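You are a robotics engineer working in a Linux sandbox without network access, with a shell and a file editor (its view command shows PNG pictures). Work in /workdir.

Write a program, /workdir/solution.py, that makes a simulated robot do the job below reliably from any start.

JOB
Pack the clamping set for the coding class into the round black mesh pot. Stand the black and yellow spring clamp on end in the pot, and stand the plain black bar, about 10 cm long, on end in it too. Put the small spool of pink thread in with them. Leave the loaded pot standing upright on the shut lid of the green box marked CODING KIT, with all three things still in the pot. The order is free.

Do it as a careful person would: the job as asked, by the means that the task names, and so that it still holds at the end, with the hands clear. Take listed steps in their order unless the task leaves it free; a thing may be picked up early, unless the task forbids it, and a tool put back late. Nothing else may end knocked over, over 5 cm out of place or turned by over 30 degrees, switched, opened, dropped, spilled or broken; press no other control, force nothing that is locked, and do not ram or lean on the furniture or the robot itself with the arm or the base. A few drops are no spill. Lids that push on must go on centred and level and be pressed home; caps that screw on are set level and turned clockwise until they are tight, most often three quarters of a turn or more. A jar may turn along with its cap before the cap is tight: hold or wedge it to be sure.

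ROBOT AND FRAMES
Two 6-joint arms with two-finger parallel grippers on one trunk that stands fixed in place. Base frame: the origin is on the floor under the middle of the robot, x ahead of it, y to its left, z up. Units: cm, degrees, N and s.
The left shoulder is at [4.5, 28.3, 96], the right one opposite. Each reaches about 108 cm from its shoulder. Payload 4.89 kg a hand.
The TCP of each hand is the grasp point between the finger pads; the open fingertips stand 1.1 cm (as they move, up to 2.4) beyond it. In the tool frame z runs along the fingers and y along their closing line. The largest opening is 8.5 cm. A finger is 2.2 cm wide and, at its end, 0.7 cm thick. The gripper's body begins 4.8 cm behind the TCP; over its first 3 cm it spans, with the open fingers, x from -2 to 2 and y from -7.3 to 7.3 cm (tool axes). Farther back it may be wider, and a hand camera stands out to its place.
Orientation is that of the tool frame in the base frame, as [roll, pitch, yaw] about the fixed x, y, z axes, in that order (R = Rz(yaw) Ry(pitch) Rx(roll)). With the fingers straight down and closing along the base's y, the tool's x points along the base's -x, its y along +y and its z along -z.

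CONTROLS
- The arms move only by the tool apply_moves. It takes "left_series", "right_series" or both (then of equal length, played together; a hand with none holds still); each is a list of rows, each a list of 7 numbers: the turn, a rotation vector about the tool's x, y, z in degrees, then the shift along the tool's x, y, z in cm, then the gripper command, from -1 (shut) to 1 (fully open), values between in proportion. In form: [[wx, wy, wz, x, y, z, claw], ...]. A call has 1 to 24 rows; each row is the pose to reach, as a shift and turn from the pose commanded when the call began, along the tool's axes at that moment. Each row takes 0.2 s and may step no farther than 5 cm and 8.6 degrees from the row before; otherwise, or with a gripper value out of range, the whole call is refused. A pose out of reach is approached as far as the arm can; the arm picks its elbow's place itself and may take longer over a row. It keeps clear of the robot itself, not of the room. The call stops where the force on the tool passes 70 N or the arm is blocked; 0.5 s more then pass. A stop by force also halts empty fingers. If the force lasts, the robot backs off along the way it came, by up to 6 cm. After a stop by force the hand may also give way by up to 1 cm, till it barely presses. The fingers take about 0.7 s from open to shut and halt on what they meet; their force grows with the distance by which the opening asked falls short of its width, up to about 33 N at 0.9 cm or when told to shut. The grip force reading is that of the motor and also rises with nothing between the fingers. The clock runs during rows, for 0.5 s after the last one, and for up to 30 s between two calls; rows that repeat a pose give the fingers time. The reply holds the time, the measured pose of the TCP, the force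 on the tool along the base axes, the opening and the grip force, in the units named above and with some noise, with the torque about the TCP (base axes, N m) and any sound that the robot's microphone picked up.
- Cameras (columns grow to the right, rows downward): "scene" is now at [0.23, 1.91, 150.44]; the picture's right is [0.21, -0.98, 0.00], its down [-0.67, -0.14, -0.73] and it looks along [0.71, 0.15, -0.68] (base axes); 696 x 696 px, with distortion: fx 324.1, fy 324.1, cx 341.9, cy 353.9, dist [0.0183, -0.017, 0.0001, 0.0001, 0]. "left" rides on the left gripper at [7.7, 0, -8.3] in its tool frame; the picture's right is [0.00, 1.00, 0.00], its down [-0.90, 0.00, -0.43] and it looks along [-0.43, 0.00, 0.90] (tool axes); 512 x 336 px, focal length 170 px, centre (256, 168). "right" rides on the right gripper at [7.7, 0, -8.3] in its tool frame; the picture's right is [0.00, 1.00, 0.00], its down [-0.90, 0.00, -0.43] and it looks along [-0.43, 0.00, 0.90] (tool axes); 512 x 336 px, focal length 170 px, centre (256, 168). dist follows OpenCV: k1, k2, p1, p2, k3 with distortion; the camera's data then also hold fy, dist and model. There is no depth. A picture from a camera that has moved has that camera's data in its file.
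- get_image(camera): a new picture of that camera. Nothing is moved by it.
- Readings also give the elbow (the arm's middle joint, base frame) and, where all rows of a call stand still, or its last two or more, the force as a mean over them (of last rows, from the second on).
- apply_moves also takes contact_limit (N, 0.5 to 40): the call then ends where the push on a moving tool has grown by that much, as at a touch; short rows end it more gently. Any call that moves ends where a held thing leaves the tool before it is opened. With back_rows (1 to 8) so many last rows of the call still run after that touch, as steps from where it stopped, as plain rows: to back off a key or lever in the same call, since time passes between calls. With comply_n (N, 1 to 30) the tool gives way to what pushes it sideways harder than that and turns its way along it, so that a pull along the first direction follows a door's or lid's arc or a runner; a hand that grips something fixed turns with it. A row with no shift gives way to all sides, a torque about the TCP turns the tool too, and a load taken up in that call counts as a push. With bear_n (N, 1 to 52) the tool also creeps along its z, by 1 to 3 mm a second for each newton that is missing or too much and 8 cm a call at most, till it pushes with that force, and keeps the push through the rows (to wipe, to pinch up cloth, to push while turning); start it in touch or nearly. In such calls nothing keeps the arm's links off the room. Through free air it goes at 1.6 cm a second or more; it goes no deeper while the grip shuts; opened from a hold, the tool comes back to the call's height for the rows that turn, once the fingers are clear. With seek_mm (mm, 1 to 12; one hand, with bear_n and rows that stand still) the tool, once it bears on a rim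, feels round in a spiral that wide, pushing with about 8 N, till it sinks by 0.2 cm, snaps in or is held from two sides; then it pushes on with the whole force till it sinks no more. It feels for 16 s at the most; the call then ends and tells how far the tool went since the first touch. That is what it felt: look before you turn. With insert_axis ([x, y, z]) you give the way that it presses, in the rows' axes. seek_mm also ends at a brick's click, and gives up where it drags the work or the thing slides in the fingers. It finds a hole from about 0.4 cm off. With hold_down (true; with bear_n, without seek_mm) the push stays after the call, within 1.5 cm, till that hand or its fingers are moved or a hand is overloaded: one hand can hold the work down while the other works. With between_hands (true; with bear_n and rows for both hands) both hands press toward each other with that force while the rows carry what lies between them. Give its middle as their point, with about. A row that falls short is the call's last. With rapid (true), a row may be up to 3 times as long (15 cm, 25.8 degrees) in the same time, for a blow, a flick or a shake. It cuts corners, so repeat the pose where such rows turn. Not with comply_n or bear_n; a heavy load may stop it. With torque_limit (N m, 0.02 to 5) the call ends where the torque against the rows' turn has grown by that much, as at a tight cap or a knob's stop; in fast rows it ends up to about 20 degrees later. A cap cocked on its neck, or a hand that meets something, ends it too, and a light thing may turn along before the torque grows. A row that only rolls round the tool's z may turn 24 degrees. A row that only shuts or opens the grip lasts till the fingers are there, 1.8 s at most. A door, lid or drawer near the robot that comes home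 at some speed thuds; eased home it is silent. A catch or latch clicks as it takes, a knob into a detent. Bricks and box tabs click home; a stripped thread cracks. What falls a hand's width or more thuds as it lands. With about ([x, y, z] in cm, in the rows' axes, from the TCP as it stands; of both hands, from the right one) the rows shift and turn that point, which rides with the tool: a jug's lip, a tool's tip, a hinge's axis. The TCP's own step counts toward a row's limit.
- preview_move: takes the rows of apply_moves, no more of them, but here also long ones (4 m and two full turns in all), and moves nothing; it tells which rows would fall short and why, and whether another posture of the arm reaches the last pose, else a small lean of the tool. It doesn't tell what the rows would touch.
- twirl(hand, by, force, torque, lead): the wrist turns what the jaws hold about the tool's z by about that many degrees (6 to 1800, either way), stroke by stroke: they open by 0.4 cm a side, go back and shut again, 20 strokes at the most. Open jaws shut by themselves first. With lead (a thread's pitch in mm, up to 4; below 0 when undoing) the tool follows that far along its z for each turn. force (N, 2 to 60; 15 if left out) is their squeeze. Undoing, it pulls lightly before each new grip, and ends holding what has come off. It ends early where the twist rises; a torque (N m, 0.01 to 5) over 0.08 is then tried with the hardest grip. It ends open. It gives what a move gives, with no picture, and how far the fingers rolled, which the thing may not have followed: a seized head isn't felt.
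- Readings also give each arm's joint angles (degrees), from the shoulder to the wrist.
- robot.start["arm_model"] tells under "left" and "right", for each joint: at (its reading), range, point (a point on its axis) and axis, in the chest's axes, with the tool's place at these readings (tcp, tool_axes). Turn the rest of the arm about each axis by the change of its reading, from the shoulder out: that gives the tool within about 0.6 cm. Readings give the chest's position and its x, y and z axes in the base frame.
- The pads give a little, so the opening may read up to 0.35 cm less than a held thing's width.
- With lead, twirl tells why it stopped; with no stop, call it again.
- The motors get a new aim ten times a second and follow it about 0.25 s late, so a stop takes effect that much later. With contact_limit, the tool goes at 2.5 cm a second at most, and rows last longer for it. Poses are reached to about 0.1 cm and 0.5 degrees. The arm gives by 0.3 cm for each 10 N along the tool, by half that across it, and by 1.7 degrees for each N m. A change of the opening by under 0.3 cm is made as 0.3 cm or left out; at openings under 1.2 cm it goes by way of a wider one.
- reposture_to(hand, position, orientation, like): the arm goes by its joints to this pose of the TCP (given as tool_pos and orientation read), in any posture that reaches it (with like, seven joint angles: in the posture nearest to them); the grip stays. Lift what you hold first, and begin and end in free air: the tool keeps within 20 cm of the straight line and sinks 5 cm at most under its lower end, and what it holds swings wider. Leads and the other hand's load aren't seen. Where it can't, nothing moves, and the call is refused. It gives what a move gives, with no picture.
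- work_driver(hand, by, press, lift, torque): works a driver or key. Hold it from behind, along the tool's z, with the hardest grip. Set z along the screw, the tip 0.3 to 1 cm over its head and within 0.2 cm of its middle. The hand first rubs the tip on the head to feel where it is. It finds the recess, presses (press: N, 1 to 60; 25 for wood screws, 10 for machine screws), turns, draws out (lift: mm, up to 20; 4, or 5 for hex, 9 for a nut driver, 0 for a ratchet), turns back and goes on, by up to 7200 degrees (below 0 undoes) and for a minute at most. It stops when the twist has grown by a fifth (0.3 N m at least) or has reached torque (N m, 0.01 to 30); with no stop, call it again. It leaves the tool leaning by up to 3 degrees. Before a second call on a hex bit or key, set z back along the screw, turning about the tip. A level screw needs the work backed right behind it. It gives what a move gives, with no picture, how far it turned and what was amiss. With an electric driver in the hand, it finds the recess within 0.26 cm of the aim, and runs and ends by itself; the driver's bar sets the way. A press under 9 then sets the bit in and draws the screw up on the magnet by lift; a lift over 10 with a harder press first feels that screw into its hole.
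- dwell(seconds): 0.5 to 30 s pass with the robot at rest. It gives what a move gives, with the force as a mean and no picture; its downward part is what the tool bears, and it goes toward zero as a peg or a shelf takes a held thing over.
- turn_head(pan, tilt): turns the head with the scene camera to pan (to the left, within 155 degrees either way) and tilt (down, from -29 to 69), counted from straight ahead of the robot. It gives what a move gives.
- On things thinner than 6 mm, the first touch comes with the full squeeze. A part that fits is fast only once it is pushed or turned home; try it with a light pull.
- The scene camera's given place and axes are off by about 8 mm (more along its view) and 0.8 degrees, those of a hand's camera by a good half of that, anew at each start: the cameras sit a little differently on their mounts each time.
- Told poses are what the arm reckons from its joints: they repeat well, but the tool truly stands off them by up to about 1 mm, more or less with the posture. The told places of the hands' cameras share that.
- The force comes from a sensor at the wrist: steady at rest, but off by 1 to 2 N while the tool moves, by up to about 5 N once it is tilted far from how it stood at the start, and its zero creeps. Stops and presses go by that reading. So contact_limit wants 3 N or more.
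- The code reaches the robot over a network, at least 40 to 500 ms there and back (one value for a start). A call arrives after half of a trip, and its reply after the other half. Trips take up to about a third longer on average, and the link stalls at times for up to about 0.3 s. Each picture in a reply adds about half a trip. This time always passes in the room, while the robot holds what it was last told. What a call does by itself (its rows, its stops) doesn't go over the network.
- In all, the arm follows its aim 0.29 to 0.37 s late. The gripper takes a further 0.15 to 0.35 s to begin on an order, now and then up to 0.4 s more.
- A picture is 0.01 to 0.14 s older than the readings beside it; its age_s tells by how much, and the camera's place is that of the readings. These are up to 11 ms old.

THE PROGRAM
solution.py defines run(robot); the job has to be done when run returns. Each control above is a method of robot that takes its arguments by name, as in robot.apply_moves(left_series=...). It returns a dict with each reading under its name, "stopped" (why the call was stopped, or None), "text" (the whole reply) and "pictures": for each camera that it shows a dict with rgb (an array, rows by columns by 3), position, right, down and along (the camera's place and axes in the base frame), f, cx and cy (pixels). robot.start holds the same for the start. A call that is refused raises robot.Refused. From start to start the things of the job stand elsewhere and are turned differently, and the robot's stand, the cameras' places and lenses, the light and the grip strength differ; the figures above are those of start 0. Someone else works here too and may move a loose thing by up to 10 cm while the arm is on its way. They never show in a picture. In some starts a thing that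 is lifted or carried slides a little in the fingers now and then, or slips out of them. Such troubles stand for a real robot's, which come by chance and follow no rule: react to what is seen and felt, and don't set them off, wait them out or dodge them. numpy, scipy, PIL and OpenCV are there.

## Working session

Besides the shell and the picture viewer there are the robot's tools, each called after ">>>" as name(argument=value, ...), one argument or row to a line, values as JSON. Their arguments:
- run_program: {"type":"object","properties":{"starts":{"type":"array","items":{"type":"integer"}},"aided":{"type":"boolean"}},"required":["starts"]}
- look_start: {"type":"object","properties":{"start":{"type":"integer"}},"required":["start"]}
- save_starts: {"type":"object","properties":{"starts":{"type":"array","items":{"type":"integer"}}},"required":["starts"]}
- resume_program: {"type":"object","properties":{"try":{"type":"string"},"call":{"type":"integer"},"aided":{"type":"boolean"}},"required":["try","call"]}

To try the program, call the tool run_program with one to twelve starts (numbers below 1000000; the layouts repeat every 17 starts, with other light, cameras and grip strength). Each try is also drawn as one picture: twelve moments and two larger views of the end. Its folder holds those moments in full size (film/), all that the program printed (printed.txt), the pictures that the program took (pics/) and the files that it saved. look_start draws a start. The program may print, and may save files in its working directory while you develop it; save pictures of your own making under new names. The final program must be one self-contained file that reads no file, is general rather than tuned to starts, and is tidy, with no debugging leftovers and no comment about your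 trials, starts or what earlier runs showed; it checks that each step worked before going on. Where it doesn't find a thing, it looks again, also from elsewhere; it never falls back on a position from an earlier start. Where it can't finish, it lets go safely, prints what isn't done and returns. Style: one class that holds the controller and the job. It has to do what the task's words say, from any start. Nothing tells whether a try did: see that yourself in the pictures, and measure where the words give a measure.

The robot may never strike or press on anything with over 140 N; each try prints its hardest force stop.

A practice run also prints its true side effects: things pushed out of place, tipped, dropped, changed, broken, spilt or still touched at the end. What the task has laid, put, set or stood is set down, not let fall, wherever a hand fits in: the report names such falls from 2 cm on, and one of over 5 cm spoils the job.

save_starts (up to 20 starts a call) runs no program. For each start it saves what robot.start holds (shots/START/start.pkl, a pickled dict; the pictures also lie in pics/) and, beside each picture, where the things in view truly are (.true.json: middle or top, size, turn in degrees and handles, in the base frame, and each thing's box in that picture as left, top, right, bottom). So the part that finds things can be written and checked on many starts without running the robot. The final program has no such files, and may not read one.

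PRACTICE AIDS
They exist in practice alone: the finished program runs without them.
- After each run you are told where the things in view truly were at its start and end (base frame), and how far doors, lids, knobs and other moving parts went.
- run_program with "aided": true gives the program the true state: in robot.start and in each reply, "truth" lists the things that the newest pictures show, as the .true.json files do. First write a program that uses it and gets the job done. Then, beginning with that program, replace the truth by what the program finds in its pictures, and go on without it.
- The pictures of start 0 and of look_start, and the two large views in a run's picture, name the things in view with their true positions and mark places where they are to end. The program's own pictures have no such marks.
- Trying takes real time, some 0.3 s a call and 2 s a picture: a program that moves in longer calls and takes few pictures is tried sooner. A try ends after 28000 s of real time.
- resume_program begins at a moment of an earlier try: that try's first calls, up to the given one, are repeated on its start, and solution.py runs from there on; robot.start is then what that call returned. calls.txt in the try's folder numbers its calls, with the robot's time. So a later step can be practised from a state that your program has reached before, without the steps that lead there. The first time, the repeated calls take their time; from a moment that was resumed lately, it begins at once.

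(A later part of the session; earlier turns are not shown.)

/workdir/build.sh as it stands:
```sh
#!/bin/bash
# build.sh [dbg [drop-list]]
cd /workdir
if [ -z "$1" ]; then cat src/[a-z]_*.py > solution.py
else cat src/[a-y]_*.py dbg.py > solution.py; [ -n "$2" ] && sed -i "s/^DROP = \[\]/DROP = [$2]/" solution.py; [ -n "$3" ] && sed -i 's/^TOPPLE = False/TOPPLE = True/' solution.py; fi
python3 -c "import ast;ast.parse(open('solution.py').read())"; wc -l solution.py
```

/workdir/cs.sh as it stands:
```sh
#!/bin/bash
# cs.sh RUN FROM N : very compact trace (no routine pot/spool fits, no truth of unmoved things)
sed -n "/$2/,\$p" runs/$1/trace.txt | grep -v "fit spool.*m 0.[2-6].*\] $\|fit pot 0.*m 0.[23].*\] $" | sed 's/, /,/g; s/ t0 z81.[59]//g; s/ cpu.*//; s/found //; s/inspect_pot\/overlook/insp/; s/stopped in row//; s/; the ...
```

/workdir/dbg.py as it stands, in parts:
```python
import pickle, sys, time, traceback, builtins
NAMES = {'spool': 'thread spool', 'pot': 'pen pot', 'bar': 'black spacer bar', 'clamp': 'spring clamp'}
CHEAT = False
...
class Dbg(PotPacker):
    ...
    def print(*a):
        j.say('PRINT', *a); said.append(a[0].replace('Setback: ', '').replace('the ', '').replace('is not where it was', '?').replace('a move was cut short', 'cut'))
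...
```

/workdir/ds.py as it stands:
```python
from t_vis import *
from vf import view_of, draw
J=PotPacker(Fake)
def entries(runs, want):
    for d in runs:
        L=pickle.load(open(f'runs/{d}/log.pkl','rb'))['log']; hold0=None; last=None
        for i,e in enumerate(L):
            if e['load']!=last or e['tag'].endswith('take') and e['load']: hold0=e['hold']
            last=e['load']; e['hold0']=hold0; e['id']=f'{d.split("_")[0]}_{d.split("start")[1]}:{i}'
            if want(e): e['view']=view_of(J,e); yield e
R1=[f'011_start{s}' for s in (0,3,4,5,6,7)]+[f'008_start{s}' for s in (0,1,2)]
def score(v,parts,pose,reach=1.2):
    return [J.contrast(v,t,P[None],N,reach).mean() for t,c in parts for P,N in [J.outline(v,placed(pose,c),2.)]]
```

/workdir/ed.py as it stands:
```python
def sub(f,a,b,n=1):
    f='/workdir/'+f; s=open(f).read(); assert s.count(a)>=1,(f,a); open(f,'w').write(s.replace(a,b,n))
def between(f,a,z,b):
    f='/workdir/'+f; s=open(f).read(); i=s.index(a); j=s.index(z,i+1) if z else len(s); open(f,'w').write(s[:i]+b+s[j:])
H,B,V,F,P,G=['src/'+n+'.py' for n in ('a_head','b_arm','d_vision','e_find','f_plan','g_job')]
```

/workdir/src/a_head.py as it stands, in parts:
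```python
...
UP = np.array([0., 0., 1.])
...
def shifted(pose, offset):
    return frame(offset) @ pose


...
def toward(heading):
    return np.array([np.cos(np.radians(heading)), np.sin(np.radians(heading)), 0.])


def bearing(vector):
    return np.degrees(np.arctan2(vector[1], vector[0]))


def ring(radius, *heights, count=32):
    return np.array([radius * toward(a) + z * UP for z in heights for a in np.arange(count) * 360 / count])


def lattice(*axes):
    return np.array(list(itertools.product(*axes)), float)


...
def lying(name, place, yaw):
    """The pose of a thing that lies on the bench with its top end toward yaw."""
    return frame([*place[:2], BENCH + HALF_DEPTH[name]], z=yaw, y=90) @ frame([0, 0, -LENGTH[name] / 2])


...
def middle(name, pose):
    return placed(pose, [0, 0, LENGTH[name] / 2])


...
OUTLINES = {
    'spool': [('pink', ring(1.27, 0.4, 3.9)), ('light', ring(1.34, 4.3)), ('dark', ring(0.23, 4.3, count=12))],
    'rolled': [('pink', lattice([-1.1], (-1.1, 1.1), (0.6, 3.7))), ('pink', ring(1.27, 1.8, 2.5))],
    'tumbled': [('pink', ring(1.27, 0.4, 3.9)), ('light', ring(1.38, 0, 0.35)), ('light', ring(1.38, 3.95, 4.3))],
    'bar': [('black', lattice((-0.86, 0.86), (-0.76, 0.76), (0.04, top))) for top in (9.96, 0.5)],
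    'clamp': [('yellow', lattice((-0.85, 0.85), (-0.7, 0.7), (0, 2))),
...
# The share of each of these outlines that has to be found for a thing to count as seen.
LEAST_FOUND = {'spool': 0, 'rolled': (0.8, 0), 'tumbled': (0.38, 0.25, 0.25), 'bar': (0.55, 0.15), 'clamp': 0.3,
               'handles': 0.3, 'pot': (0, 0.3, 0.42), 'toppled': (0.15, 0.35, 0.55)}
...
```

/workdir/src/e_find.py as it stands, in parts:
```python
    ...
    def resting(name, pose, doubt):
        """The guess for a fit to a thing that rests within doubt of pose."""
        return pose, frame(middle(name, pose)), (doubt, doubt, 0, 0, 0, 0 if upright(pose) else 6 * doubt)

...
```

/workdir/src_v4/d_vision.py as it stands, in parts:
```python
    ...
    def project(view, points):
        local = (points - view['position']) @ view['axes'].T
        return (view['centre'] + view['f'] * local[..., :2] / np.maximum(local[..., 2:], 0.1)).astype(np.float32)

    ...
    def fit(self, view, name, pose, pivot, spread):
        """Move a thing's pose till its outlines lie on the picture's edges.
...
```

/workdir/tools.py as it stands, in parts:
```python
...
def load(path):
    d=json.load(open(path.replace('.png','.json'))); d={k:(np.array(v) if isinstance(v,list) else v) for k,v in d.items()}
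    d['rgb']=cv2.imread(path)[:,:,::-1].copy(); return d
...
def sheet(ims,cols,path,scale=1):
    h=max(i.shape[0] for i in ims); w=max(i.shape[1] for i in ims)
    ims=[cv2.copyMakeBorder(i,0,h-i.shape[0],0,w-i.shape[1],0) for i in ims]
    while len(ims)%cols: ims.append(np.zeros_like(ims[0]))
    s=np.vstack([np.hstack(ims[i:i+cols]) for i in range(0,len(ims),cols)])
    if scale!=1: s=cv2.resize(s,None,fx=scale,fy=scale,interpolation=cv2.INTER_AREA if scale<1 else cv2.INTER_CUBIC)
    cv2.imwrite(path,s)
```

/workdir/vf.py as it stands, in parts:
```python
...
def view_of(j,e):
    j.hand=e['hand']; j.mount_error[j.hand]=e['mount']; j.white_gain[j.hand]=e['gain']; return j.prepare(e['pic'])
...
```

```bash
cd /workdir && sed -n '/plan spool/,$p' runs/031_start61/trace.txt | sed 's/, /,/g; s/ pot:.*//; s/found //' | grep -v "fit pot\|err \[-\?[0-9.]*,1[0-9]" | cut -c1-140 | head -34; ./cs.sh 031_start64 "PRINT tip" 12 | cut -c1-140
```

```text
  48.5 plan spool right tilt 16.0 slot -44.0 cpu 0.21
  58.5 PIC 18 take
  58.5   fit spool 0/1 [0.5,0.67,1.0] m 0.44 moved [0.39,0.0] err [-0.02,0.02,0.05] 
  58.5   fit spool 0/12 [0.55,0.81] m 0.53 moved [0.8,1.14] err [-0.51,0.03,-0.7] NONE
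  61.2 PIC 19 take
  61.2   fit spool 0/1 [0.55,0.92,1.0] m 0.53 moved [0.05,0.0] err [0.0,-0.03,0.05] 
  61.2   fit spool 0/12 [0.47,0.96] m 0.56 moved [0.5,0.01] err [-0.51,-0.03,-0.7] NONE
  67.5   grip 2.76 27.9
  70.5   STOP right stopped in row 7 (right hand): the held thing left the tool; the commanded pose is now the measured one short [-0.01,0.0
  70.5 PRINT Setback: a move was cut short.
  77.0 PIC 20 inspect_pot/overlook
  97.2 search spool [65.5,-0.5,83.65] true [65.8,-0.9,82.9] 90
 100.3 PIC 30 seek/overlook
 100.3   fit spool 0/1 [0.74,0.27,0.17] m 0.2 moved [0.73,0.0] err [-0.98,0.12,0.75] 
 100.3   fit spool 0/12 [0.78,0.67] m 0.56 moved [0.36,4.96] err [-0.64,0.37,0.0] NONE
 100.3 PRINT Setback: the spool is not where it was.
 104.0 PIC 31 inspect_pot/overlook
 104.0   fit spool 0/10 [0.57,0.12,0.33] m 0.14 moved [0.47,0.0] err [-0.76,0.5,1.15] NONE
 124.9 search spool [65.5,-0.5,83.65] true [65.8,-0.9,82.9] 90
 128.1 PIC 41 seek/overlook
 128.1   fit spool 0/1 [0.68,0.33,0.17] m 0.21 moved [0.91,0.0] err [-0.98,-0.21,0.75] 
 128.1   fit spool 0/12 [0.72,0.58] m 0.54 moved [0.94,2.14] err [-0.7,-0.38,0.0] NONE
 128.1 PRINT Setback: the spool is not where it was.
 132.6 PIC 42 inspect_pot/overlook
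 153.1 search spool [65.5,-0.5,83.65] true [65.8,-0.9,82.9] 90
 156.1 PIC 52 seek/overlook
 156.1   fit spool 0/1 [0.74,0.53,0.0] m 0.19 moved [0.45,0.0] err [-0.73,0.27,0.75] 
 156.1   fit spool 0/12 [0.83,0.5] m 0.55 moved [0.29,5.41] err [-0.57,0.47,0.0] 
 156.1 PRINT Setback: the spool is off its place.
 159.4 PIC 53 inspect_pot/overlook
 161.8 PIC 54 make_room/overlook
 161.8   fit spool 0/1 [0.79,0.2,0.33] m 0.19 moved [0.33,0.0] err [-0.87,0.34,0.75] 
 161.8   fit spool 0/13 [0.83,0.58] m 0.56 moved [0.24,5.88] err [-0.5,0.48,0.0] 
 171.2 PIC 55 make_room/take
 155.6 PRINT tip
 168.4 PIC 38 tip_pot/tip_pot/take_pot/take spool:[71.0,5.3,83.3] t90 z81.3 pot:[69.8,5.1,86.4]
 171.0 PIC 39 tip_pot/tip_pot/take_pot/take spool:[71.0,5.3,83.3] t90 z81.3 pot:[69.8,5.1,86.4]
 179.2 grip 7.95 42.6
 183.2 PIC 40 tip_pot/tip_pot/take_pot/take spool:[71.1,5.3,97.3] t90 z95.3 pot:[69.9,5.0,100.4] t0 z95.5
 197.5 STOP left touch short [-0.02,-0.03,2.47] F [-0.3,1.0,-2.1] op 7.95 z 89.17
 205.8 PIC 41 insp spool:[71.2,6.0,83.3] t90 z81.4 pot:[69.9,5.0,86.4]
 205.8 plan bar right tilt 46.0 slot -47.0
 219.7 PIC 42 take spool:[71.2,6.0,83.3] t90 z81.4 pot:[69.9,5.0,86.4]
 219.7 fit bar 0/1 [1.0,0.7] m 0.61 moved [0.4,4.85] err [-0.1,0.24,0.0] 
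 222.1 PIC 43 take spool:[71.2,6.0,83.3] t90 z81.4 pot:[69.9,5.0,86.4]
 222.1 fit bar 0/1 [1.0,0.76] m 0.61 moved [0.08,0.22] err [-0.04,0.19,0.0] 
```

```bash
cd /workdir && sed -n '/PIC 55/,$p' runs/031_start61/trace.txt | sed 's/, /,/g; s/ pot:.*//; s/found //' | grep -A2 "PIC.*take" | cut -c1-120 | head -12; python3 vf.py 5 x5,26 031_start61 30:1 41:1 52:1 54:1 55:1
```

```text
 171.2 PIC 55 make_room/take
 171.2   fit spool 0/1 [0.68,0.26,0.0] m 0.18 moved [0.67,0.0] err [-0.38,-0.18,0.75] 
 171.2   fit spool 0/13 [0.48,0.5] m 0.46 moved [0.29,5.04] err [-0.38,0.4,0.0] NONE
--
 330.7 PIC 113 make_room/take
 330.7   fit spool 0/1 [0.55,0.42,0.0] m 0.16 moved [0.27,0.0] err [-0.54,0.24,0.75] 
 330.7   fit spool 0/13 [0.64,0.5] m 0.45 moved [1.3,10.81] err [-0.39,-0.39,0.0] NONE
--
 674.1 PIC 241 make_room/take
 674.1   fit spool 0/1 [0.73,0.26,0.33] m 0.19 moved [0.21,0.0] err [-0.54,0.42,0.75] 
 674.1   fit spool 0/13 [0.74,0.5] m 0.45 moved [0.73,9.66] err [-0.42,-0.14,0.0] NONE
```

View /workdir/v/a.png

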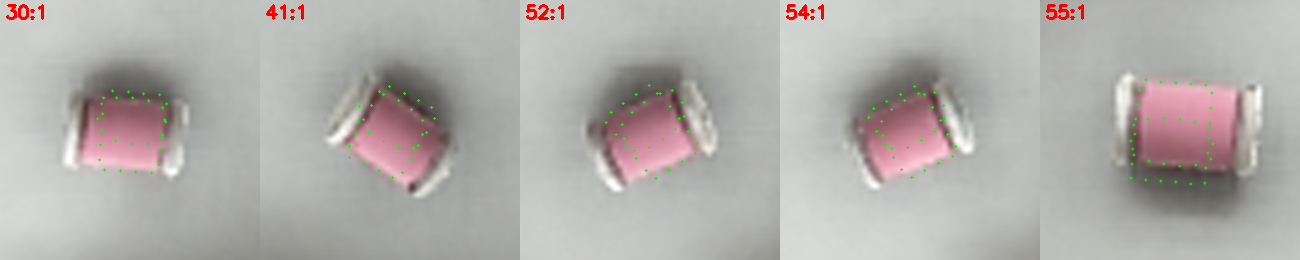

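```bash
cd /workdir && cat > mk_roll.py <<'E'
from ds import *
import glob
S=[]
for d in sorted(glob.glob('runs/0*/log.pkl')):
    try: L=pickle.load(open(d,'rb'))['log']
    except Exception: continue
    n={True:0,False:0}
    for i,e in enumerate(L):
        T=e['truth'].get('thread spool')
        if not T or 'gain' not in e or e['load'] or 'spool' in e['packed'] or not e['things'].get('spool') is not None: continue
        if not (e['tag'].endswith('take') or e['tag'].endswith('overlook')) or e['tag'].startswith('inspect'): continue
        if not any(f[0] in('spool','rolled') for f in e['fits']): continue
        if T['centre'][2]>84 or T['centre'][2]<82 or np.linalg.norm(middle('spool',e['things']['spool'])-T['centre'])>2.5: continue
        ly=45<T['tilt']<135; n[ly]+=1
        if n[ly]>(10 if ly else 2) and T['tilt']<170: continue
        S.append(dict(id=f"{d[5:8]}_{d.split('start')[1][:-8]}:{i}",ly=ly,T=T,**{k:e[k] for k in('pic','hand','mount','gain','things','tag')}))
pickle.dump(S,open('roll.pkl','wb')); print(sum(s['ly'] for s in S),len(S),sum(s['T']['tilt']>170 for s in S))
out=[]
for s in [s for s in S if s['ly']]:
    v=view_of(J,s); p=J.project(v,np.array([s['T']['centre']]))[0]
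    im=cv2.resize(cv2.getRectSubPix(v['rgb'][:,:,::-1],(36,36),tuple(map(float,p))),None,fx=3,fy=3,interpolation=cv2.INTER_CUBIC)
    cv2.putText(im,s['id'][1:],(1,10),0,.35,(0,0,255),1); out.append(im)
sheet(out[:96],12,'v/a.png')
E
time python3 mk_roll.py
```

```text
52 263 14
real	0m17.964s
user	0m4.705s
sys	0m6.020s
```

View /workdir/v/a.png

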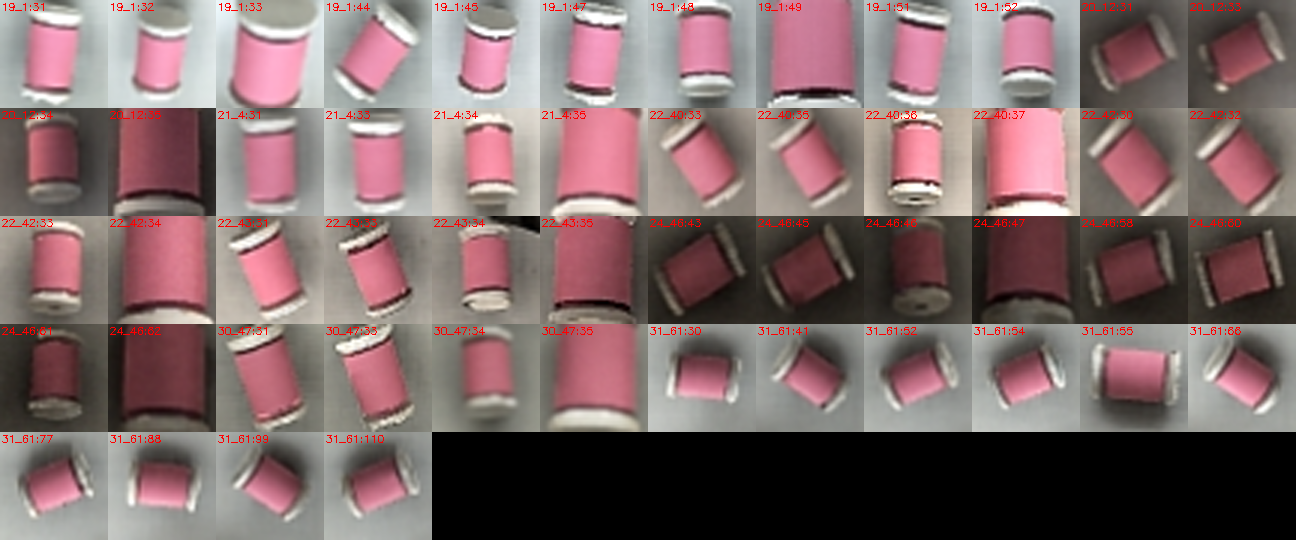

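```bash
cd /workdir && cat > t_roll.py <<'E'
from ds import *
S=pickle.load(open('roll.pkl','rb'))
M={'old':OUTLINES['rolled'],'tum':OUTLINES['tumbled'],
 'b':[('pink',ring(1.27,0.55,3.75)),('light',ring(1.36,0,0.35)),('light',ring(1.36,3.95,4.3))],
 'c':[('pink',lattice([-1.1],(-1.1,1.1),(0.6,3.7))),('pink',ring(1.27,1.8,2.5)),('light',ring(1.36,0,0.35)),('light',ring(1.36,3.95,4.3))]}
if __name__=='__main__':
  print(S[0]['T'])
  for s in [s for s in S if s['ly']]:
    v=view_of(J,s); pl=middle('spool',s['things']['spool']); row=[]
    for k,m in M.items():
        OUTLINES['x']=m
        f=max((J.fit(v,'x',*J.resting('spool',lying('spool',pl,y),0.8)) for y in range(0,180,30)),key=lambda f:f[2])
        row.append(f"{k[0]} y{bearing(f[0][:3,2])%180:3.0f} e{np.linalg.norm(middle('spool',f[0])[:2]-s['T']['centre'][:2]):.1f} {''.join(str(min(9,int(a*10))) for a in f[1])} {f[2]*100:.0f}")
    print(s['id'][1:],s['T']['yaw']%180,'|'.join(row))
E
time python3 t_roll.py
```

```text
{'name': 'thread spool', 'centre': [53.9, 17.3, 83.6], 'size': [2.8, 2.8, 4.3], 'yaw': -173.0, 'tilt': 0, 'foot_top_z': [81.5, 85.8]}
19_1:31 82.0 o y172 e0.2 94 62|t y172 e0.2 896 37|b y173 e0.2 995 45|c y172 e0.2 9395 41
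19_1:32 82.0 o y172 e0.2 97 77|t y175 e1.2 621 22|b y166 e1.2 612 20|c y177 e0.2 9710 35
19_1:33 82.0 o y174 e0.1 95 63|t y173 e0.0 622 20|b y173 e0.1 632 21|c y174 e0.1 9522 33
19_1:44 82.0 o y173 e0.2 93 60|t y173 e0.4 887 38|b y173 e0.3 995 45|c y172 e0.2 9383 39
19_1:45 82.0 o y171 e0.1 97 75|t y172 e1.2 621 23|b y167 e1.1 602 21|c y174 e0.1 9710 32
19_1:47 82.0 o y172 e0.0 93 61|t y173 e0.4 733 32|b y173 e0.2 993 42|c y172 e0.1 9383 36
19_1:48 82.0 o y173 e0.2 94 61|t y171 e0.3 762 23|b y175 e0.3 862 31|c y171 e0.4 9472 33
19_1:49 82.0 o y171 e0.2 93 57|t y172 e0.2 763 29|b y172 e0.3 990 40|c y171 e0.2 9363 36
19_1:51 81.0 o y171 e0.0 93 62|t y172 e0.2 996 42|b y172 e0.2 996 49|c y172 e0.1 9385 40
19_1:52 81.0 o y172 e0.2 96 69|t y168 e1.2 622 22|b y173 e0.4 852 25|c y173 e0.3 9540 32
20_12:31 29.0 o y121 e0.3 94 55|t y117 e0.2 852 33|b y118 e0.1 955 40|c y120 e0.2 9437 34
20_12:33 29.0 o y115 e0.3 92 50|t y118 e0.0 948 31|b y117 e0.0 937 38|c y120 e0.2 9338 32
20_12:34 29.0 o y119 e0.1 95 62|t y119 e0.2 755 28|b y120 e0.2 754 32|c y120 e0.2 9544 38
20_12:35 29.0 o y119 e0.2 93 51|t y118 e0.2 559 31|b y118 e0.2 659 33|c y118 e0.2 9359 37
21_4:31 93.0 o y  4 e0.1 93 59|t y  1 e0.2 992 41|b y  3 e0.3 992 48|c y  3 e0.2 9291 40
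21_4:33 93.0 o y  1 e0.1 93 61|t y  1 e0.2 894 38|b y  2 e0.3 995 46|c y  1 e0.2 9494 41
21_4:34 93.0 o y  5 e0.2 95 65|t y  2 e0.2 710 21|b y  5 e0.2 730 26|c y  4 e0.2 9410 31
21_4:35 93.0 o y  3 e0.2 93 56|t y  2 e0.2 760 29|b y  2 e0.2 760 32|c y  1 e0.2 9370 33
22_40:33 125.0 o y 30 e0.2 93 58|t y 34 e0.1 983 37|b y 36 e0.2 985 45|c y 33 e0.2 9384 38
22_40:35 125.0 o y 35 e0.3 93 57|t y 34 e0.4 733 30|b y 37 e0.2 994 42|c y 38 e0.2 9393 36
22_40:36 125.0 o y 30 e0.1 94 62|t y 35 e0.1 732 24|b y 36 e0.2 733 31|c y 32 e0.2 9533 34
22_40:37 125.0 o y 34 e0.1 93 51|t y 34 e0.0 763 27|b y 35 e0.1 773 31|c y 34 e0.1 9363 33
22_42:30 132.0 o y 39 e0.2 93 53|t y 41 e0.4 998 51|b y 41 e0.3 998 57|c y 41 e0.3 9297 45
22_42:32 132.0 o y 42 e0.2 93 55|t y 42 e0.4 895 42|b y 42 e0.3 994 51|c y 42 e0.3 9394 41
22_42:33 132.0 o y 38 e0.1 94 60|t y 44 e0.2 763 28|b y 41 e0.3 853 33|c y 40 e0.2 9433 35
22_42:34 132.0 o y 41 e0.1 93 56|t y 42 e0.1 752 29|b y 42 e0.2 752 34|c y 42 e0.2 9352 35
22_43:31 113.0 o y 24 e0.1 93 60|t y 25 e0.3 884 42|b y 24 e0.2 995 49|c y 25 e0.1 9394 41
22_43:33 113.0 o y 22 e0.1 93 63|t y 21 e0.4 733 27|b y 22 e0.2 990 42|c y 22 e0.1 9351 32
22_43:34 113.0 o y 28 e0.1 93 61|t y 21 e0.1 757 47|b y 22 e0.2 858 51|c y 23 e0.1 9358 50
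22_43:35 113.0 o y 24 e0.1 93 55|t y 24 e0.1 658 39|b y 22 e0.1 759 45|c y 23 e0.1 9359 45
24_46:43 30.0 o y119 e0.2 92 50|t y121 e0.3 866 35|b y120 e0.2 958 44|c y119 e0.2 9358 35
24_46:45 30.0 o y118 e0.1 93 52|t y118 e0.3 739 34|b y119 e0.2 939 44|c y119 e0.2 9339 37
24_46:46 30.0 o y122 e0.1 96 72|t y121 e0.2 726 28|b y122 e0.2 627 29|c y122 e0.1 9626 42
24_46:47 30.0 o y121 e0.1 95 61|t y122 e0.1 600 23|b y122 e0.1 717 30|c y121 e0.2 9427 36
24_46:58 16.0 o y108 e0.1 93 53|t y105 e0.2 967 36|b y110 e0.1 938 41|c y108 e0.2 9327 34
24_46:60 16.0 o y108 e0.2 92 47|t y109 e0.3 779 37|b y108 e0.2 979 48|c y107 e0.2 9269 35
24_46:61 16.0 o y109 e0.1 94 61|t y108 e0.1 706 28|b y105 e0.2 827 29|c y109 e0.1 9406 35
24_46:62 16.0 o y105 e0.1 93 54|t y108 e0.1 600 22|b y108 e0.1 745 30|c y109 e0.1 9345 33
30_47:31 109.0 o y 21 e0.0 94 60|t y 19 e0.1 795 41|b y 18 e0.1 996 48|c y 21 e0.0 9495 44
30_47:33 109.0 o y 21 e0.1 94 58|t y 20 e0.2 792 37|b y 19 e0.1 995 46|c y 19 e0.0 9494 42
30_47:34 109.0 o y 22 e0.3 94 60|t y 21 e0.3 731 26|b y 21 e0.4 763 30|c y 22 e0.3 9351 33
30_47:35 109.0 o y 19 e0.3 93 53|t y 19 e0.2 741 25|b y 19 e0.3 781 31|c y 20 e0.3 9371 33
31_61:30 174.0 o y175 e0.7 76 56|t y 86 e0.1 944 33|b y 84 e0.1 936 37|c y170 e0.8 7505 29
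31_61:41 174.0 o y 19 e0.7 76 55|t y 84 e0.5 703 25|b y 89 e0.2 963 33|c y 90 e0.3 8451 29
31_61:52 174.0 o y  5 e0.7 85 55|t y 80 e0.2 935 30|b y 83 e0.1 927 36|c y176 e0.8 7502 27
31_61:54 174.0 o y173 e0.7 75 57|t y 83 e0.2 917 31|b y 83 e0.1 908 36|c y179 e0.8 8503 29
31_61:55 174.0 o y162 e0.5 65 46|t y 83 e0.2 966 40|b y 84 e0.2 967 43|c y 85 e0.1 9166 33
31_61:66 174.0 o y 30 e0.7 85 53|t y 86 e0.1 852 25|b y 89 e0.3 962 33|c y 91 e0.3 8462 30
31_61:77 174.0 o y171 e0.7 75 55|t y 80 e0.1 907 29|b y 83 e0.0 916 32|c y178 e0.8 8502 27
31_61:88 174.0 o y  1 e0.7 75 56|t y 84 e0.1 956 36|b y 85 e0.1 956 38|c y176 e0.8 7503 28
31_61:99 174.0 o y 24 e0.7 86 57|t y 84 e0.5 702 23|b y 88 e0.3 963 33|c y  4 e0.8 8534 29
31_61:110 174.0 o y174 e0.7 85 57|t y 82 e0.1 834 28|b y 83 e0.1 925 34|c y  3 e0.8 8504 28
real	1m55.663s
user	1m49.490s
sys	0m1.668s
```

```bash
cd /workdir && cat > t_roll2.py <<'E'
from t_roll import *
from multiprocessing import Pool
FL=[('light',ring(1.36,0,0.35)),('light',ring(1.36,3.95,4.3))]
ST=('pink',lattice([-1.2],(-0.55,0.55),(0.55,3.75))); RG=('pink',ring(1.27,1.5,2.8)); CY=('pink',ring(1.27,0.55,3.75))
M={'d':[ST,RG,*FL],'e':[ST,RG],'f':[CY,ST,RG,*FL],'g':[CY,ST,*FL],'h':[CY,ST]}
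def job(s):
    v=view_of(J,s); pl=middle('spool',s['things']['spool']); row={}
    for k,m in M.items():
        OUTLINES['x']=m
        f=max((J.fit(v,'x',*J.resting('spool',lying('spool',pl,y),0.8)) for y in range(0,180,30)),key=lambda f:f[2])
        row[k]=(abs((bearing(f[0][:3,2])-s['T']['yaw'])%180-90),np.linalg.norm(middle('spool',f[0])[:2]-s['T']['centre'][:2]),f[2],*f[1])
    return row
Ly=[s for s in S if s['ly']]; Up=[s for s in S if not s['ly']][::5]
cv2.setNumThreads(1)
with Pool(2) as p: A=p.map(job,Ly); B=p.map(job,Up)
for k in M:
    a=np.array([r[k] for r in A]); b=np.array([r[k] for r in B])
    print(k,'max',np.round(a.max(0),2)[:2],'p90',np.round(np.percentile(a,90,axis=0),2)[:2],'min',np.round(a.min(0),2)[2:],'| upright max',np.round(b.max(0),2)[2:],'med',np.round(np.median(b,0),2)[2:])
E
time OMP_NUM_THREADS=1 python3 t_roll2.py
```

```text
d max [78.59  1.02] p90 [11.64  0.32] min [0.22 0.25 0.38 0.   0.  ] | upright max [0.24 0.68 0.8  0.54 0.77] med [0.21 0.43 0.44 0.23 0.  ]
e max [84.02  1.05] p90 [49.5  0.4] min [0.32 0.31 0.38] | upright max [0.42 0.68 0.88] med [0.36 0.53 0.41]
f max [5.11 0.38] p90 [3.44 0.29] min [0.27 0.66 0.22 0.35 0.   0.  ] | upright max [0.25 0.51 0.68 0.67 0.45 0.77] med [0.21 0.32 0.44 0.38 0.2  0.  ]
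g max [5.79 0.37] p90 [3.38 0.29] min [0.2  0.66 0.25 0.   0.  ] | upright max [0.23 0.59 0.67 0.73 0.77] med [0.2  0.31 0.56 0.12 0.  ]
h max [7.13 0.41] p90 [3.26 0.25] min [0.39 0.66 0.25] | upright max [0.39 0.47 0.68] med [0.35 0.32 0.55]
real	2m54.950s
user	5m1.375s
sys	0m9.401s
```

```bash
cd /workdir && cat > t_ls2.py <<'E'
from ds import *
import glob
from multiprocessing import Pool
FL=[('light',ring(1.36,0,0.35)),('light',ring(1.36,3.95,4.3))]
ST=('pink',lattice([-1.2],(-0.55,0.55),(0.55,3.75))); CY=('pink',ring(1.27,0.55,3.75))
M={'t':OUTLINES['tumbled'],'b':[CY,*FL],'g':[CY,ST,*FL]}
def job(d):
    L=pickle.load(open(d,'rb'))['log']; out=[]; k=[0,0]
    for i,e in enumerate(L):
        P=e['truth'].get('pen pot'); S=e['truth'].get('thread spool')
        if not e['tag'].startswith('inspect') or e['load'] or not P or not S or P['tilt']>10 or len(e['packed'])>2: continue
        if np.linalg.norm(np.subtract(S['centre'],P['centre'])[:2])>3.5: continue
        ly=int(45<S['tilt']<135); k[ly]+=1
        if k[ly]>(1,3)[ly]: continue
        v=view_of(J,e); foot=np.array(P['centre']); row={'ly':ly}
        G=[J.resting('spool',shifted(lying('spool',foot+s*toward(y+90),y),0.4*UP),0.8) for y in range(0,180,30) for s in (-1,1)]
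        for n,m in M.items():
            OUTLINES['x']=m; f=max((J.fit(v,'x',*g) for g in G),key=lambda f:f[2])
            row[n]=(abs((bearing(f[0][:3,2])-S['yaw'])%180-90),np.linalg.norm(middle('spool',f[0])[:2]-S['centre'][:2]),f[2],*f[1])
        out.append(row)
    return out
cv2.setNumThreads(1)
with Pool(2) as p: R=sum(p.map(job,sorted(glob.glob('runs/02[4-9]*/log.pkl')+glob.glob('runs/03*/log.pkl'))),[])
for k in M:
    a=np.array([r[k] for r in R if r['ly']]); b=np.array([r[k] for r in R if not r['ly']])
    print(k,len(a),'max',np.round(a.max(0),2)[:2],'p90',np.round(np.percentile(a,90,axis=0),2)[:2],'min',np.round(a.min(0),2)[2:],'p10',np.round(np.percentile(a,10,axis=0),2)[2:],'| upright',len(b),'max',np.round(b.max(0),2)[2:])
E
time OMP_NUM_THREADS=1 python3 t_ls2.py
```

```text
t 38 max [5.18 0.83] p90 [3.2  0.52] min [0.21 0.48 0.29 0.38] p10 [0.32 0.53 0.6  0.64] | upright 27 max [0.2  0.15 0.71 0.85]
b 38 max [6.99 0.61] p90 [4.06 0.51] min [0.25 0.58 0.33 0.38] p10 [0.38 0.76 0.59 0.64] | upright 27 max [0.19 0.12 0.71 0.85]
g 38 max [17.37  0.61] p90 [3.44 0.47] min [0.25 0.58 0.2  0.07 0.38] p10 [0.34 0.76 0.26 0.53 0.64] | upright 27 max [0.14 0.2  0.25 0.71 0.85]
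real	2m28.348s
user	4m9.630s
sys	0m6.928s
```

```bash
cd /workdir && python3 - <<'E'
from ed import *
between(H,"    'rolled': [","    'bar': [('black'","""    'rolled': [('pink', ring(1.27, 0.55, 3.75)), ('pink', lattice([-1.2], (-0.55, 0.55), (0.55, 3.75)))],
    'tumbled': [('pink', ring(1.27, 0.55, 3.75)), ('light', ring(1.36, 0, 0.35)), ('light', ring(1.36, 3.95, 4.3))],
""")
sub(H,"'rolled': (0.8, 0), 'tumbled': (0.38, 0.25, 0.25),","'rolled': (0.55, 0), 'tumbled': (0.35, 0.15, 0.15),")
E
./build.sh dbg "" t;  awk 'length>120' src/*.py
```

```text
1437 solution.py
```

>>> run_program(
  starts=[61,62,63,47,66,67,68,69],
  aided=true,
)

```text
start 61: the program ran to its end; ended at 325 s after 183 calls; force stops 0; side effects: none; picture: runs/032_start61/film.png
truly, at the start (base frame, cm): thread spool middle [65.3, -6.2, 83.6], turned 98.0 degrees; pen pot middle [61.2, 14.9, 86.4], turned -138.0 degrees; spring clamp middle [70.8, 42.7, 82.7], turned -82.0 degrees; black spacer bar middle [53.2, -21.4, 82.4], turned 29.0 degrees; kit box middle [97.0, 11.3, 103.4], turned -91.0 degrees
truly, at the end (base frame, cm): thread spool middle [96.2, 11.5, 108.5], turned 21.0 degrees; pen pot middle [95.2, 10.7, 111.6], turned -129.0 degrees; spring clamp middle [94.1, 8.5, 114.9], turned 163.0 degrees; black spacer bar middle [95.9, 8.5, 112.2], turned -142.0 degrees; kit box middle [97.0, 11.3, 103.4], turned -91.0 degrees
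truly, parts that move: science class set lid turns from 0 (shut) to 130 (open) degrees: -0 at the start, -0 to -0 on the way, -0 at the end; coding kit lid turns from 0 (shut) to 130 (open) degrees: -0 at the start, -0 to -0 on the way, -0 at the end; first circuits lid turns from 0 (shut) to 130 (open) degrees: -0 at the start, -0 to -0 on the way, -0 at the end; motors kit lid turns from 0 (shut) to 130 (open) degrees: -0 at the start, -0 to -0 on the way, -0 at the end; spray bottle trigger turns from 0 (shut) to 20 (open) degrees: -0 at the start, -0 to -0 on the way, -0 at the end; middle window handle turns from 0 (shut) to 110 (open) degrees: -0 at the start, -0 to -0 on the way, -0 at the end
tipx1 Done.

start 62: the program ran to its end; ended at 370 s after 203 calls; force stops 0; side effects: none; picture: runs/032_start62/film.png
truly, at the start (base frame, cm): thread spool middle [46.9, -17.0, 83.6], turned 158.0 degrees; pen pot middle [59.3, 2.7, 86.4], turned 99.0 degrees; spring clamp middle [59.1, 25.6, 82.7], turned 166.0 degrees; black spacer bar middle [69.3, -18.6, 82.4], turned 104.0 degrees; kit box middle [92.0, 6.3, 103.4], turned -91.0 degrees
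truly, at the end (base frame, cm): thread spool middle [89.1, 5.7, 109.2], turned -63.0 degrees; pen pot middle [90.4, 5.2, 111.6], turned 27.0 degrees; spring clamp middle [90.0, 7.3, 114.7], turned 13.0 degrees; black spacer bar middle [88.8, 3.3, 112.1], turned -33.0 degrees; kit box middle [92.0, 6.3, 103.4], turned -91.0 degrees; lamp pouch middle [45.6, -50.2, 82.3], turned -48.0 degrees
truly, parts that move: spray bottle trigger turns from 0 (shut) to 20 (open) degrees: -0 at the start, -0 to -0 on the way, -0 at the end; science class set lid turns from 0 (shut) to 130 (open) degrees: -0 at the start, -0 to -0 on the way, -0 at the end; coding kit lid turns from 0 (shut) to 130 (open) degrees: -0 at the start, -0 to -0 on the way, -0 at the end; first circuits lid turns from 0 (shut) to 130 (open) degrees: -0 at the start, -0 to -0 on the way, -0 at the end; motors kit lid turns from 0 (shut) to 130 (open) degrees: -0 at the start, -0 to -0 on the way, -0 at the end; middle window handle turns from 0 (shut) to 110 (open) degrees: -0 at the start, -0 to -0 on the way, -0 at the end
spool ?. Done.

start 63: the program ran to its end; ended at 438 s after 214 calls; force stops 0; side effects: none; picture: runs/032_start63/film.png
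truly, at the start (base frame, cm): thread spool middle [72.9, -2.1, 83.6], turned 133.0 degrees; pen pot middle [58.0, -6.3, 86.4], turned 145.0 degrees; spring clamp middle [58.6, 14.6, 82.7], turned 39.0 degrees; black spacer bar middle [77.4, -18.2, 82.4], turned -158.0 degrees; kit box middle [97.0, 1.3, 103.4], turned -91.0 degrees
truly, at the end (base frame, cm): thread spool middle [96.0, 1.5, 108.5], turned 43.0 degrees; pen pot middle [95.3, 0.4, 111.6], turned -169.0 degrees; spring clamp middle [95.0, -2.1, 115.1], turned -177.0 degrees; black spacer bar middle [96.8, -1.5, 112.2], turned 57.0 degrees; kit box middle [97.0, 1.3, 103.4], turned -91.0 degrees; lamp pouch middle [50.6, -55.2, 82.3], turned -48.0 degrees
truly, parts that move: science class set lid turns from 0 (shut) to 130 (open) degrees: -0 at the start, -0 to -0 on the way, -0 at the end; first circuits lid turns from 0 (shut) to 130 (open) degrees: -0 at the start, -0 to -0 on the way, -0 at the end; coding kit lid turns from 0 (shut) to 130 (open) degrees: -0 at the start, -0 to -0 on the way, -0 at the end; motors kit lid turns from 0 (shut) to 130 (open) degrees: -0 at the start, -0 to -0 on the way, -0 at the end; spray bottle trigger turns from 0 (shut) to 20 (open) degrees: -0 at the start, -0 to -0 on the way, -0 at the end; middle window handle turns from 0 (shut) to 110 (open) degrees: -0 at the start, -0 to -0 on the way, -0 at the end
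tipx1 cut. Done.

start 47: the program ran to its end; ended at 818 s after 393 calls; force stops 0; side effects: none; picture: runs/032_start47/film.png
truly, at the start (base frame, cm): thread spool middle [49.7, 6.9, 83.6], turned -152.0 degrees; pen pot middle [69.7, 5.1, 86.4], turned 6.0 degrees; spring clamp middle [57.7, 24.9, 82.7], turned -121.0 degrees; black spacer bar middle [68.5, -20.1, 82.4], turned 55.0 degrees; kit box middle [92.0, 6.3, 103.4], turned -91.0 degrees
truly, at the end (base frame, cm): thread spool middle [90.5, 5.7, 108.5], turned -152.0 degrees; pen pot middle [90.3, 5.0, 111.6], turned 31.0 degrees; spring clamp middle [91.2, 3.0, 114.6], turned -157.0 degrees; black spacer bar middle [92.0, 7.0, 112.1], turned -44.0 degrees; kit box middle [92.0, 6.3, 103.4], turned -91.0 degrees; lamp pouch middle [45.6, -50.2, 82.3], turned -48.0 degrees
truly, parts that move: spray bottle trigger turns from 0 (shut) to 20 (open) degrees: -0 at the start, -0 to -0 on the way, -0 at the end; science class set lid turns from 0 (shut) to 130 (open) degrees: -0 at the start, -0 to -0 on the way, -0 at the end; coding kit lid turns from 0 (shut) to 130 (open) degrees: -0 at the start, -0 to -0 on the way, -0 at the end; motors kit lid turns from 0 (shut) to 130 (open) degrees: -0 at the start, -0 to -0 on the way, -0 at the end; first circuits lid turns from 0 (shut) to 130 (open) degrees: -0 at the start, -0 to -0 on the way, -0 at the end; middle window handle turns from 0 (shut) to 110 (open) degrees: -0 at the start, -0 to -0 on the way, -0 at the end
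cut. spool is off its place. cut. spool is off its place.x2 cut. spool is off its place.x2 tipx1 pot is off its place. tipx1 pot is off its place. cut. Done.

start 66: the program ran to its end; ended at 283 s after 154 calls; force stops 0; side effects: none; picture: runs/032_start66/film.png
truly, at the start (base frame, cm): thread spool middle [75.6, 9.6, 83.6], turned 40.0 degrees; pen pot middle [73.5, -5.1, 86.4], turned 175.0 degrees; spring clamp middle [68.1, 23.4, 82.7], turned -9.0 degrees; black spacer bar middle [56.9, -4.7, 82.4], turned -99.0 degrees; kit box middle [97.0, 6.3, 103.4], turned -91.0 degrees
truly, at the end (base frame, cm): thread spool middle [96.0, 6.1, 109.2], turned 145.0 degrees; pen pot middle [95.1, 5.4, 111.6], turned -169.0 degrees; spring clamp middle [95.2, 3.3, 114.7], turned -175.0 degrees; black spacer bar middle [97.4, 4.2, 112.1], turned 53.0 degrees; kit box middle [97.0, 6.2, 103.4], turned -91.0 degrees; lamp pouch middle [50.6, -50.2, 82.3], turned -48.0 degrees
truly, parts that move: science class set lid turns from 0 (shut) to 130 (open) degrees: -0 at the start, -0 to -0 on the way, -0 at the end; motors kit lid turns from 0 (shut) to 130 (open) degrees: -0 at the start, -0 to -0 on the way, -0 at the end; coding kit lid turns from 0 (shut) to 130 (open) degrees: -0 at the start, -0 to -0 on the way, -0 at the end; first circuits lid turns from 0 (shut) to 130 (open) degrees: -0 at the start, -0 to -0 on the way, -0 at the end; spray bottle trigger turns from 0 (shut) to 20 (open) degrees: -0 at the start, -0 to -0 on the way, -0 at the end; middle window handle turns from 0 (shut) to 110 (open) degrees: -0 at the start, -0 to -0 on the way, -0 at the end
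Done.

start 67: the program ran to its end; ended at 317 s after 172 calls; force stops 0; side effects: none; picture: runs/032_start67/film.png
truly, at the start (base frame, cm): thread spool middle [53.9, -11.6, 83.6], turned -42.0 degrees; pen pot middle [59.8, -2.5, 86.4], turned -73.0 degrees; spring clamp middle [49.3, 33.6, 82.7], turned -159.0 degrees; black spacer bar middle [63.5, -15.8, 82.4], turned 86.0 degrees; kit box middle [87.0, 1.3, 103.4], turned -91.0 degrees; spray bottle trigger middle [79.0, 17.7, 104.0], turned to -0.0 degrees (shut 0.0, open 20.0)
truly, at the end (base frame, cm): thread spool middle [86.7, 1.4, 109.2], turned -42.0 degrees; pen pot middle [85.3, 0.7, 111.6], turned -60.0 degrees; spring clamp middle [85.0, -1.4, 114.6], turned 171.0 degrees; black spacer bar middle [87.1, -1.0, 112.1], turned -142.0 degrees; kit box middle [87.0, 1.3, 103.4], turned -91.0 degrees; lamp pouch middle [40.6, -55.2, 82.3], turned -48.0 degrees; light sensor pouch middle [44.9, -47.0, 82.2], turned -119.0 degrees; beeper pouch middle [46.6, -59.8, 82.2], turned -30.0 degrees; fan pouch middle [47.0, -67.1, 83.6], turned -60.0 degrees; push switch pouch middle [51.2, -55.2, 82.4], turned -34.0 degrees
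truly, parts that move: spray bottle trigger turns from 0 (shut) to 20 (open) degrees: -0 at the start, -0 to -0 on the way, -0 at the end; science class set lid turns from 0 (shut) to 130 (open) degrees: -0 at the start, -0 to -0 on the way, -0 at the end; coding kit lid turns from 0 (shut) to 130 (open) degrees: -0 at the start, -0 to -0 on the way, -0 at the end; motors kit lid turns from 0 (shut) to 130 (open) degrees: -0 at the start, -0 to -0 on the way, -0 at the end; first circuits lid turns from 0 (shut) to 130 (open) degrees: -0 at the start, -0 to -0 on the way, -0 at the end; middle window handle turns from 0 (shut) to 110 (open) degrees: -0 at the start, -0 to -0 on the way, -0 at the end
tipx1 Done.

start 68: the program ran to its end; ended at 376 s after 182 calls; force stops 0; side effects: none; picture: runs/032_start68/film.png
truly, at the start (base frame, cm): thread spool middle [53.9, 17.3, 83.6], turned -173.0 degrees; pen pot middle [68.0, 9.0, 86.4], turned 110.0 degrees; spring clamp middle [51.9, 29.7, 82.7], turned -121.0 degrees; black spacer bar middle [58.9, -5.3, 82.4], turned -159.0 degrees; kit box middle [92.0, 11.3, 103.4], turned -91.0 degrees
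truly, at the end (base frame, cm): thread spool middle [91.4, 12.6, 109.2], turned 117.0 degrees; pen pot middle [90.6, 10.8, 111.6], turned 89.0 degrees; spring clamp middle [91.8, 8.9, 114.6], turned -153.0 degrees; black spacer bar middle [93.2, 10.7, 112.1], turned 82.0 degrees; kit box middle [92.0, 11.3, 103.4], turned -91.0 degrees; lamp pouch middle [45.6, -45.2, 82.3], turned -48.0 degrees; fan pouch middle [52.0, -57.1, 83.6], turned -60.0 degrees
truly, parts that move: spray bottle trigger turns from 0 (shut) to 20 (open) degrees: -0 at the start, -0 to -0 on the way, -0 at the end; science class set lid turns from 0 (shut) to 130 (open) degrees: -0 at the start, -0 to -0 on the way, -0 at the end; coding kit lid turns from 0 (shut) to 130 (open) degrees: -0 at the start, -0 to -0 on the way, -0 at the end; motors kit lid turns from 0 (shut) to 130 (open) degrees: -0 at the start, -0 to -0 on the way, -0 at the end; first circuits lid turns from 0 (shut) to 130 (open) degrees: -0 at the start, -0 to -0 on the way, -0 at the end; middle window handle turns from 0 (shut) to 110 (open) degrees: -0 at the start, -0 to -0 on the way, -0 at the end
bar ?. Done.

start 69: the program ran to its end; ended at 364 s after 194 calls; force stops 0; side effects: none; picture: runs/032_start69/film.png
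truly, at the start (base frame, cm): thread spool middle [52.0, -18.7, 83.6], turned -100.0 degrees; pen pot middle [69.4, -3.4, 86.4], turned 159.0 degrees; spring clamp middle [60.0, 44.7, 82.7], turned -74.0 degrees; black spacer bar middle [65.5, -20.0, 82.4], turned -149.0 degrees; kit box middle [92.0, 1.3, 103.4], turned -91.0 degrees
truly, at the end (base frame, cm): thread spool middle [90.4, -0.6, 108.5], turned -81.0 degrees; pen pot middle [90.5, 0.9, 111.6], turned -180.0 degrees; spring clamp middle [89.8, -0.9, 114.5], turned 137.0 degrees; black spacer bar middle [92.7, 1.7, 112.2], turned -71.0 degrees; kit box middle [92.0, 1.3, 103.4], turned -91.0 degrees; lamp pouch middle [45.6, -55.2, 82.3], turned -48.0 degrees; light sensor pouch middle [49.9, -47.0, 82.2], turned -119.0 degrees
truly, parts that move: spray bottle trigger turns from 0 (shut) to 20 (open) degrees: -0 at the start, -0 to -0 on the way, -0 at the end; science class set lid turns from 0 (shut) to 130 (open) degrees: -0 at the start, -0 to -0 on the way, -0 at the end; coding kit lid turns from 0 (shut) to 130 (open) degrees: -0 at the start, -0 to -0 on the way, -0 at the end; motors kit lid turns from 0 (shut) to 130 (open) degrees: -0 at the start, -0 to -0 on the way, -0 at the end; first circuits lid turns from 0 (shut) to 130 (open) degrees: -0 at the start, -0 to -0 on the way, -0 at the end; middle window handle turns from 0 (shut) to 110 (open) degrees: -0 at the start, -0 to -0 on the way, -0 at the end
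clamp does not get to floor of pot. Done.
```

```bash
cd /workdir; sed -n '/plan spool/,$p' runs/032_start47/trace.txt | sed 's/, /,/g; s/ t0 z81.[59]//g; s/found //; s/Setback: //; s/stopped in row//; s/; the commanded pose is now the measured one//; s/(.* hand): //' | grep -B3 "PRINT" | grep -v "^--" | cut -c1-150 | head -60
```

```text
  76.2   fit spool 3/12 [0.33,0.46] m 0.28 moved [1.08,1.34] err [-0.83,-0.5,-0.7] NONE
  84.3   grip 2.76 40.1
  88.2   STOP left  8 the held thing left the tool short [-0.03,-0.04,-3.85] F [0.8,0.6,0.2] op 0.0 z 97.06
  88.2 PRINT a move was cut short.
 127.6 PIC 30 seek/overlook pot:[69.7,5.1,86.4]
 127.6   fit spool 0/1 [0.72,0.0,0.5] m 0.22 moved [0.61,0.0] err [0.64,-0.19,0.75] 
 127.6   fit spool 0/12 [0.7,0.57] m 0.46 moved [0.53,16.1] err [0.2,-0.0,0.0] 
 127.6 PRINT the spool is off its place.
 162.3   grip 2.76 40.9
 166.8 PIC 35 make_room/take spool:[54.0,5.3,96.9] t90 z94.9 pot:[69.7,5.1,86.4]
 175.2   STOP right  15 the held thing left the tool short [-0.1,0.75,1.64] F [2.6,1.7,-0.3] op 0.0 z 95.55 heard: thud
 175.2 PRINT a move was cut short.
 216.2 PIC 46 seek/overlook pot:[69.7,5.1,86.4]
 216.2   fit spool 0/1 [0.65,0.12,0.33] m 0.18 moved [1.29,0.0] err [-1.14,0.09,0.75] 
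 216.2   fit spool 2/12 [1.0,0.62] m 0.7 moved [0.94,10.83] err [-0.07,-0.03,0.0] 
 216.2 PRINT the spool is off its place.
 287.6 PIC 54 take pot:[69.7,5.1,86.4]
 287.6   fit spool 0/1 [0.64,0.0,0.5] m 0.2 moved [1.71,0.0] err [0.52,-0.18,0.75] 
 287.6   fit spool 5/12 [0.65,0.62] m 0.51 moved [1.21,0.97] err [0.14,0.17,0.0] 
 287.6 PRINT the spool is off its place.
 314.6   fit spool 0/13 [0.74,0.31] m 0.48 moved [0.2,1.17] err [-0.02,0.0,0.0] 
 323.6   grip 2.76 40.7
 327.3   STOP right  7 the held thing left the tool short [0.02,-0.06,-4.7] F [1.8,0.8,-1.1] op 0.0 z 93.57
 327.3 PRINT a move was cut short.
 370.1 PIC 69 seek/overlook pot:[69.7,5.1,86.4]
 370.1   fit spool 0/1 [0.7,0.0,0.5] m 0.23 moved [0.4,0.0] err [0.46,-0.12,0.75] 
 370.1   fit spool 0/12 [0.68,0.33] m 0.42 moved [0.65,0.38] err [0.05,-0.16,0.0] 
 370.1 PRINT the spool is off its place.
 379.7 PIC 71 make_room/overlook pot:[69.7,5.1,86.4]
 379.7   fit spool 0/1 [0.75,0.0,1.0] m 0.26 moved [0.46,0.0] err [0.52,-0.15,0.75] 
 379.7   fit spool 6/13 [0.64,0.6] m 0.43 moved [0.53,8.17] err [-0.03,0.09,0.0] 
 379.7 PRINT the spool is off its place.
 498.1 PIC 84 inspect_pot/overlook spool:[69.6,5.0,83.3] t90 z81.4 pot:[70.2,4.9,86.4]
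 498.1   fit pot 0/2 [0.43,0.9,0.49] m 0.21 moved [0.19,0.0] err [0.07,-0.0,0.0] 
 498.1   fit spool 7/12 [0.96,0.92,0.69] m 0.46 moved [0.61,0.03] err [0.28,-0.01,0.0] 
 498.1 PRINT tip
 506.1   fit pot 0/2 [0.51,0.74,0.66] m 0.24 moved [1.27,0.0] err [1.3,-0.32,0.0] 
 510.3 PIC 86 tip_pot/tip_pot/take_pot/take spool:[69.6,5.0,83.3] t90 z81.4 pot:[70.2,4.9,86.4]
 510.3   fit pot 0/2 [0.39,0.68,0.69] m 0.2 moved [1.12,0.0] err [0.25,0.03,0.0] 
 510.3 PRINT the pot is off its place.
 518.0 PIC 87 inspect_pot/overlook spool:[69.6,5.0,83.3] t90 z81.4 pot:[70.2,4.9,86.4]
 518.0   fit pot 0/2 [0.44,0.88,0.55] m 0.22 moved [0.19,0.0] err [0.06,-0.0,0.0] 
 518.0   fit spool 7/12 [0.92,1.0,0.85] m 0.47 moved [0.54,1.99] err [0.1,0.03,0.0] 
 518.0 PRINT tip
 524.5   fit pot 0/1 [0.6,0.69,0.6] m 0.22 moved [1.41,0.0] err [1.42,-0.36,0.0] 
 527.6 PIC 89 tip_pot/tip_pot/take_pot/take spool:[69.6,5.0,83.3] t90 z81.4 pot:[70.2,4.9,86.4]
 527.6   fit pot 1/2 [0.4,0.7,0.71] m 0.24 moved [0.03,0.0] err [0.2,0.03,0.0] 
 527.6 PRINT the pot is off its place.
 552.9   fit bar 0/1 [1.0,0.79] m 0.63 moved [0.03,0.06] err [-0.06,-0.04,0.0] 
 559.6   grip 1.6 40.9
 562.9   STOP right  5 the held thing left the tool short [-0.07,-0.05,-8.16] F [1.3,0.9,-0.9] op 0.0 z 90.08
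 562.9 PRINT a move was cut short.
 807.7 PIC 121 check_shelved spool:[90.5,5.7,108.5] t90 z106.9 pot:[90.3,5.0,111.6] t0 z106.7 bar:[92.0,7.0,112.1] t90 z107.1 clamp:[91.2,3.0,114.6] t
 807.7   glimpse 0.09 0.28
 807.7   fit clamp 0/7 [0.84,0.74] m 0.56 moved [1.81,13.39] err [-0.87,-0.35,0.31] 
 817.9 PRINT Done.
```

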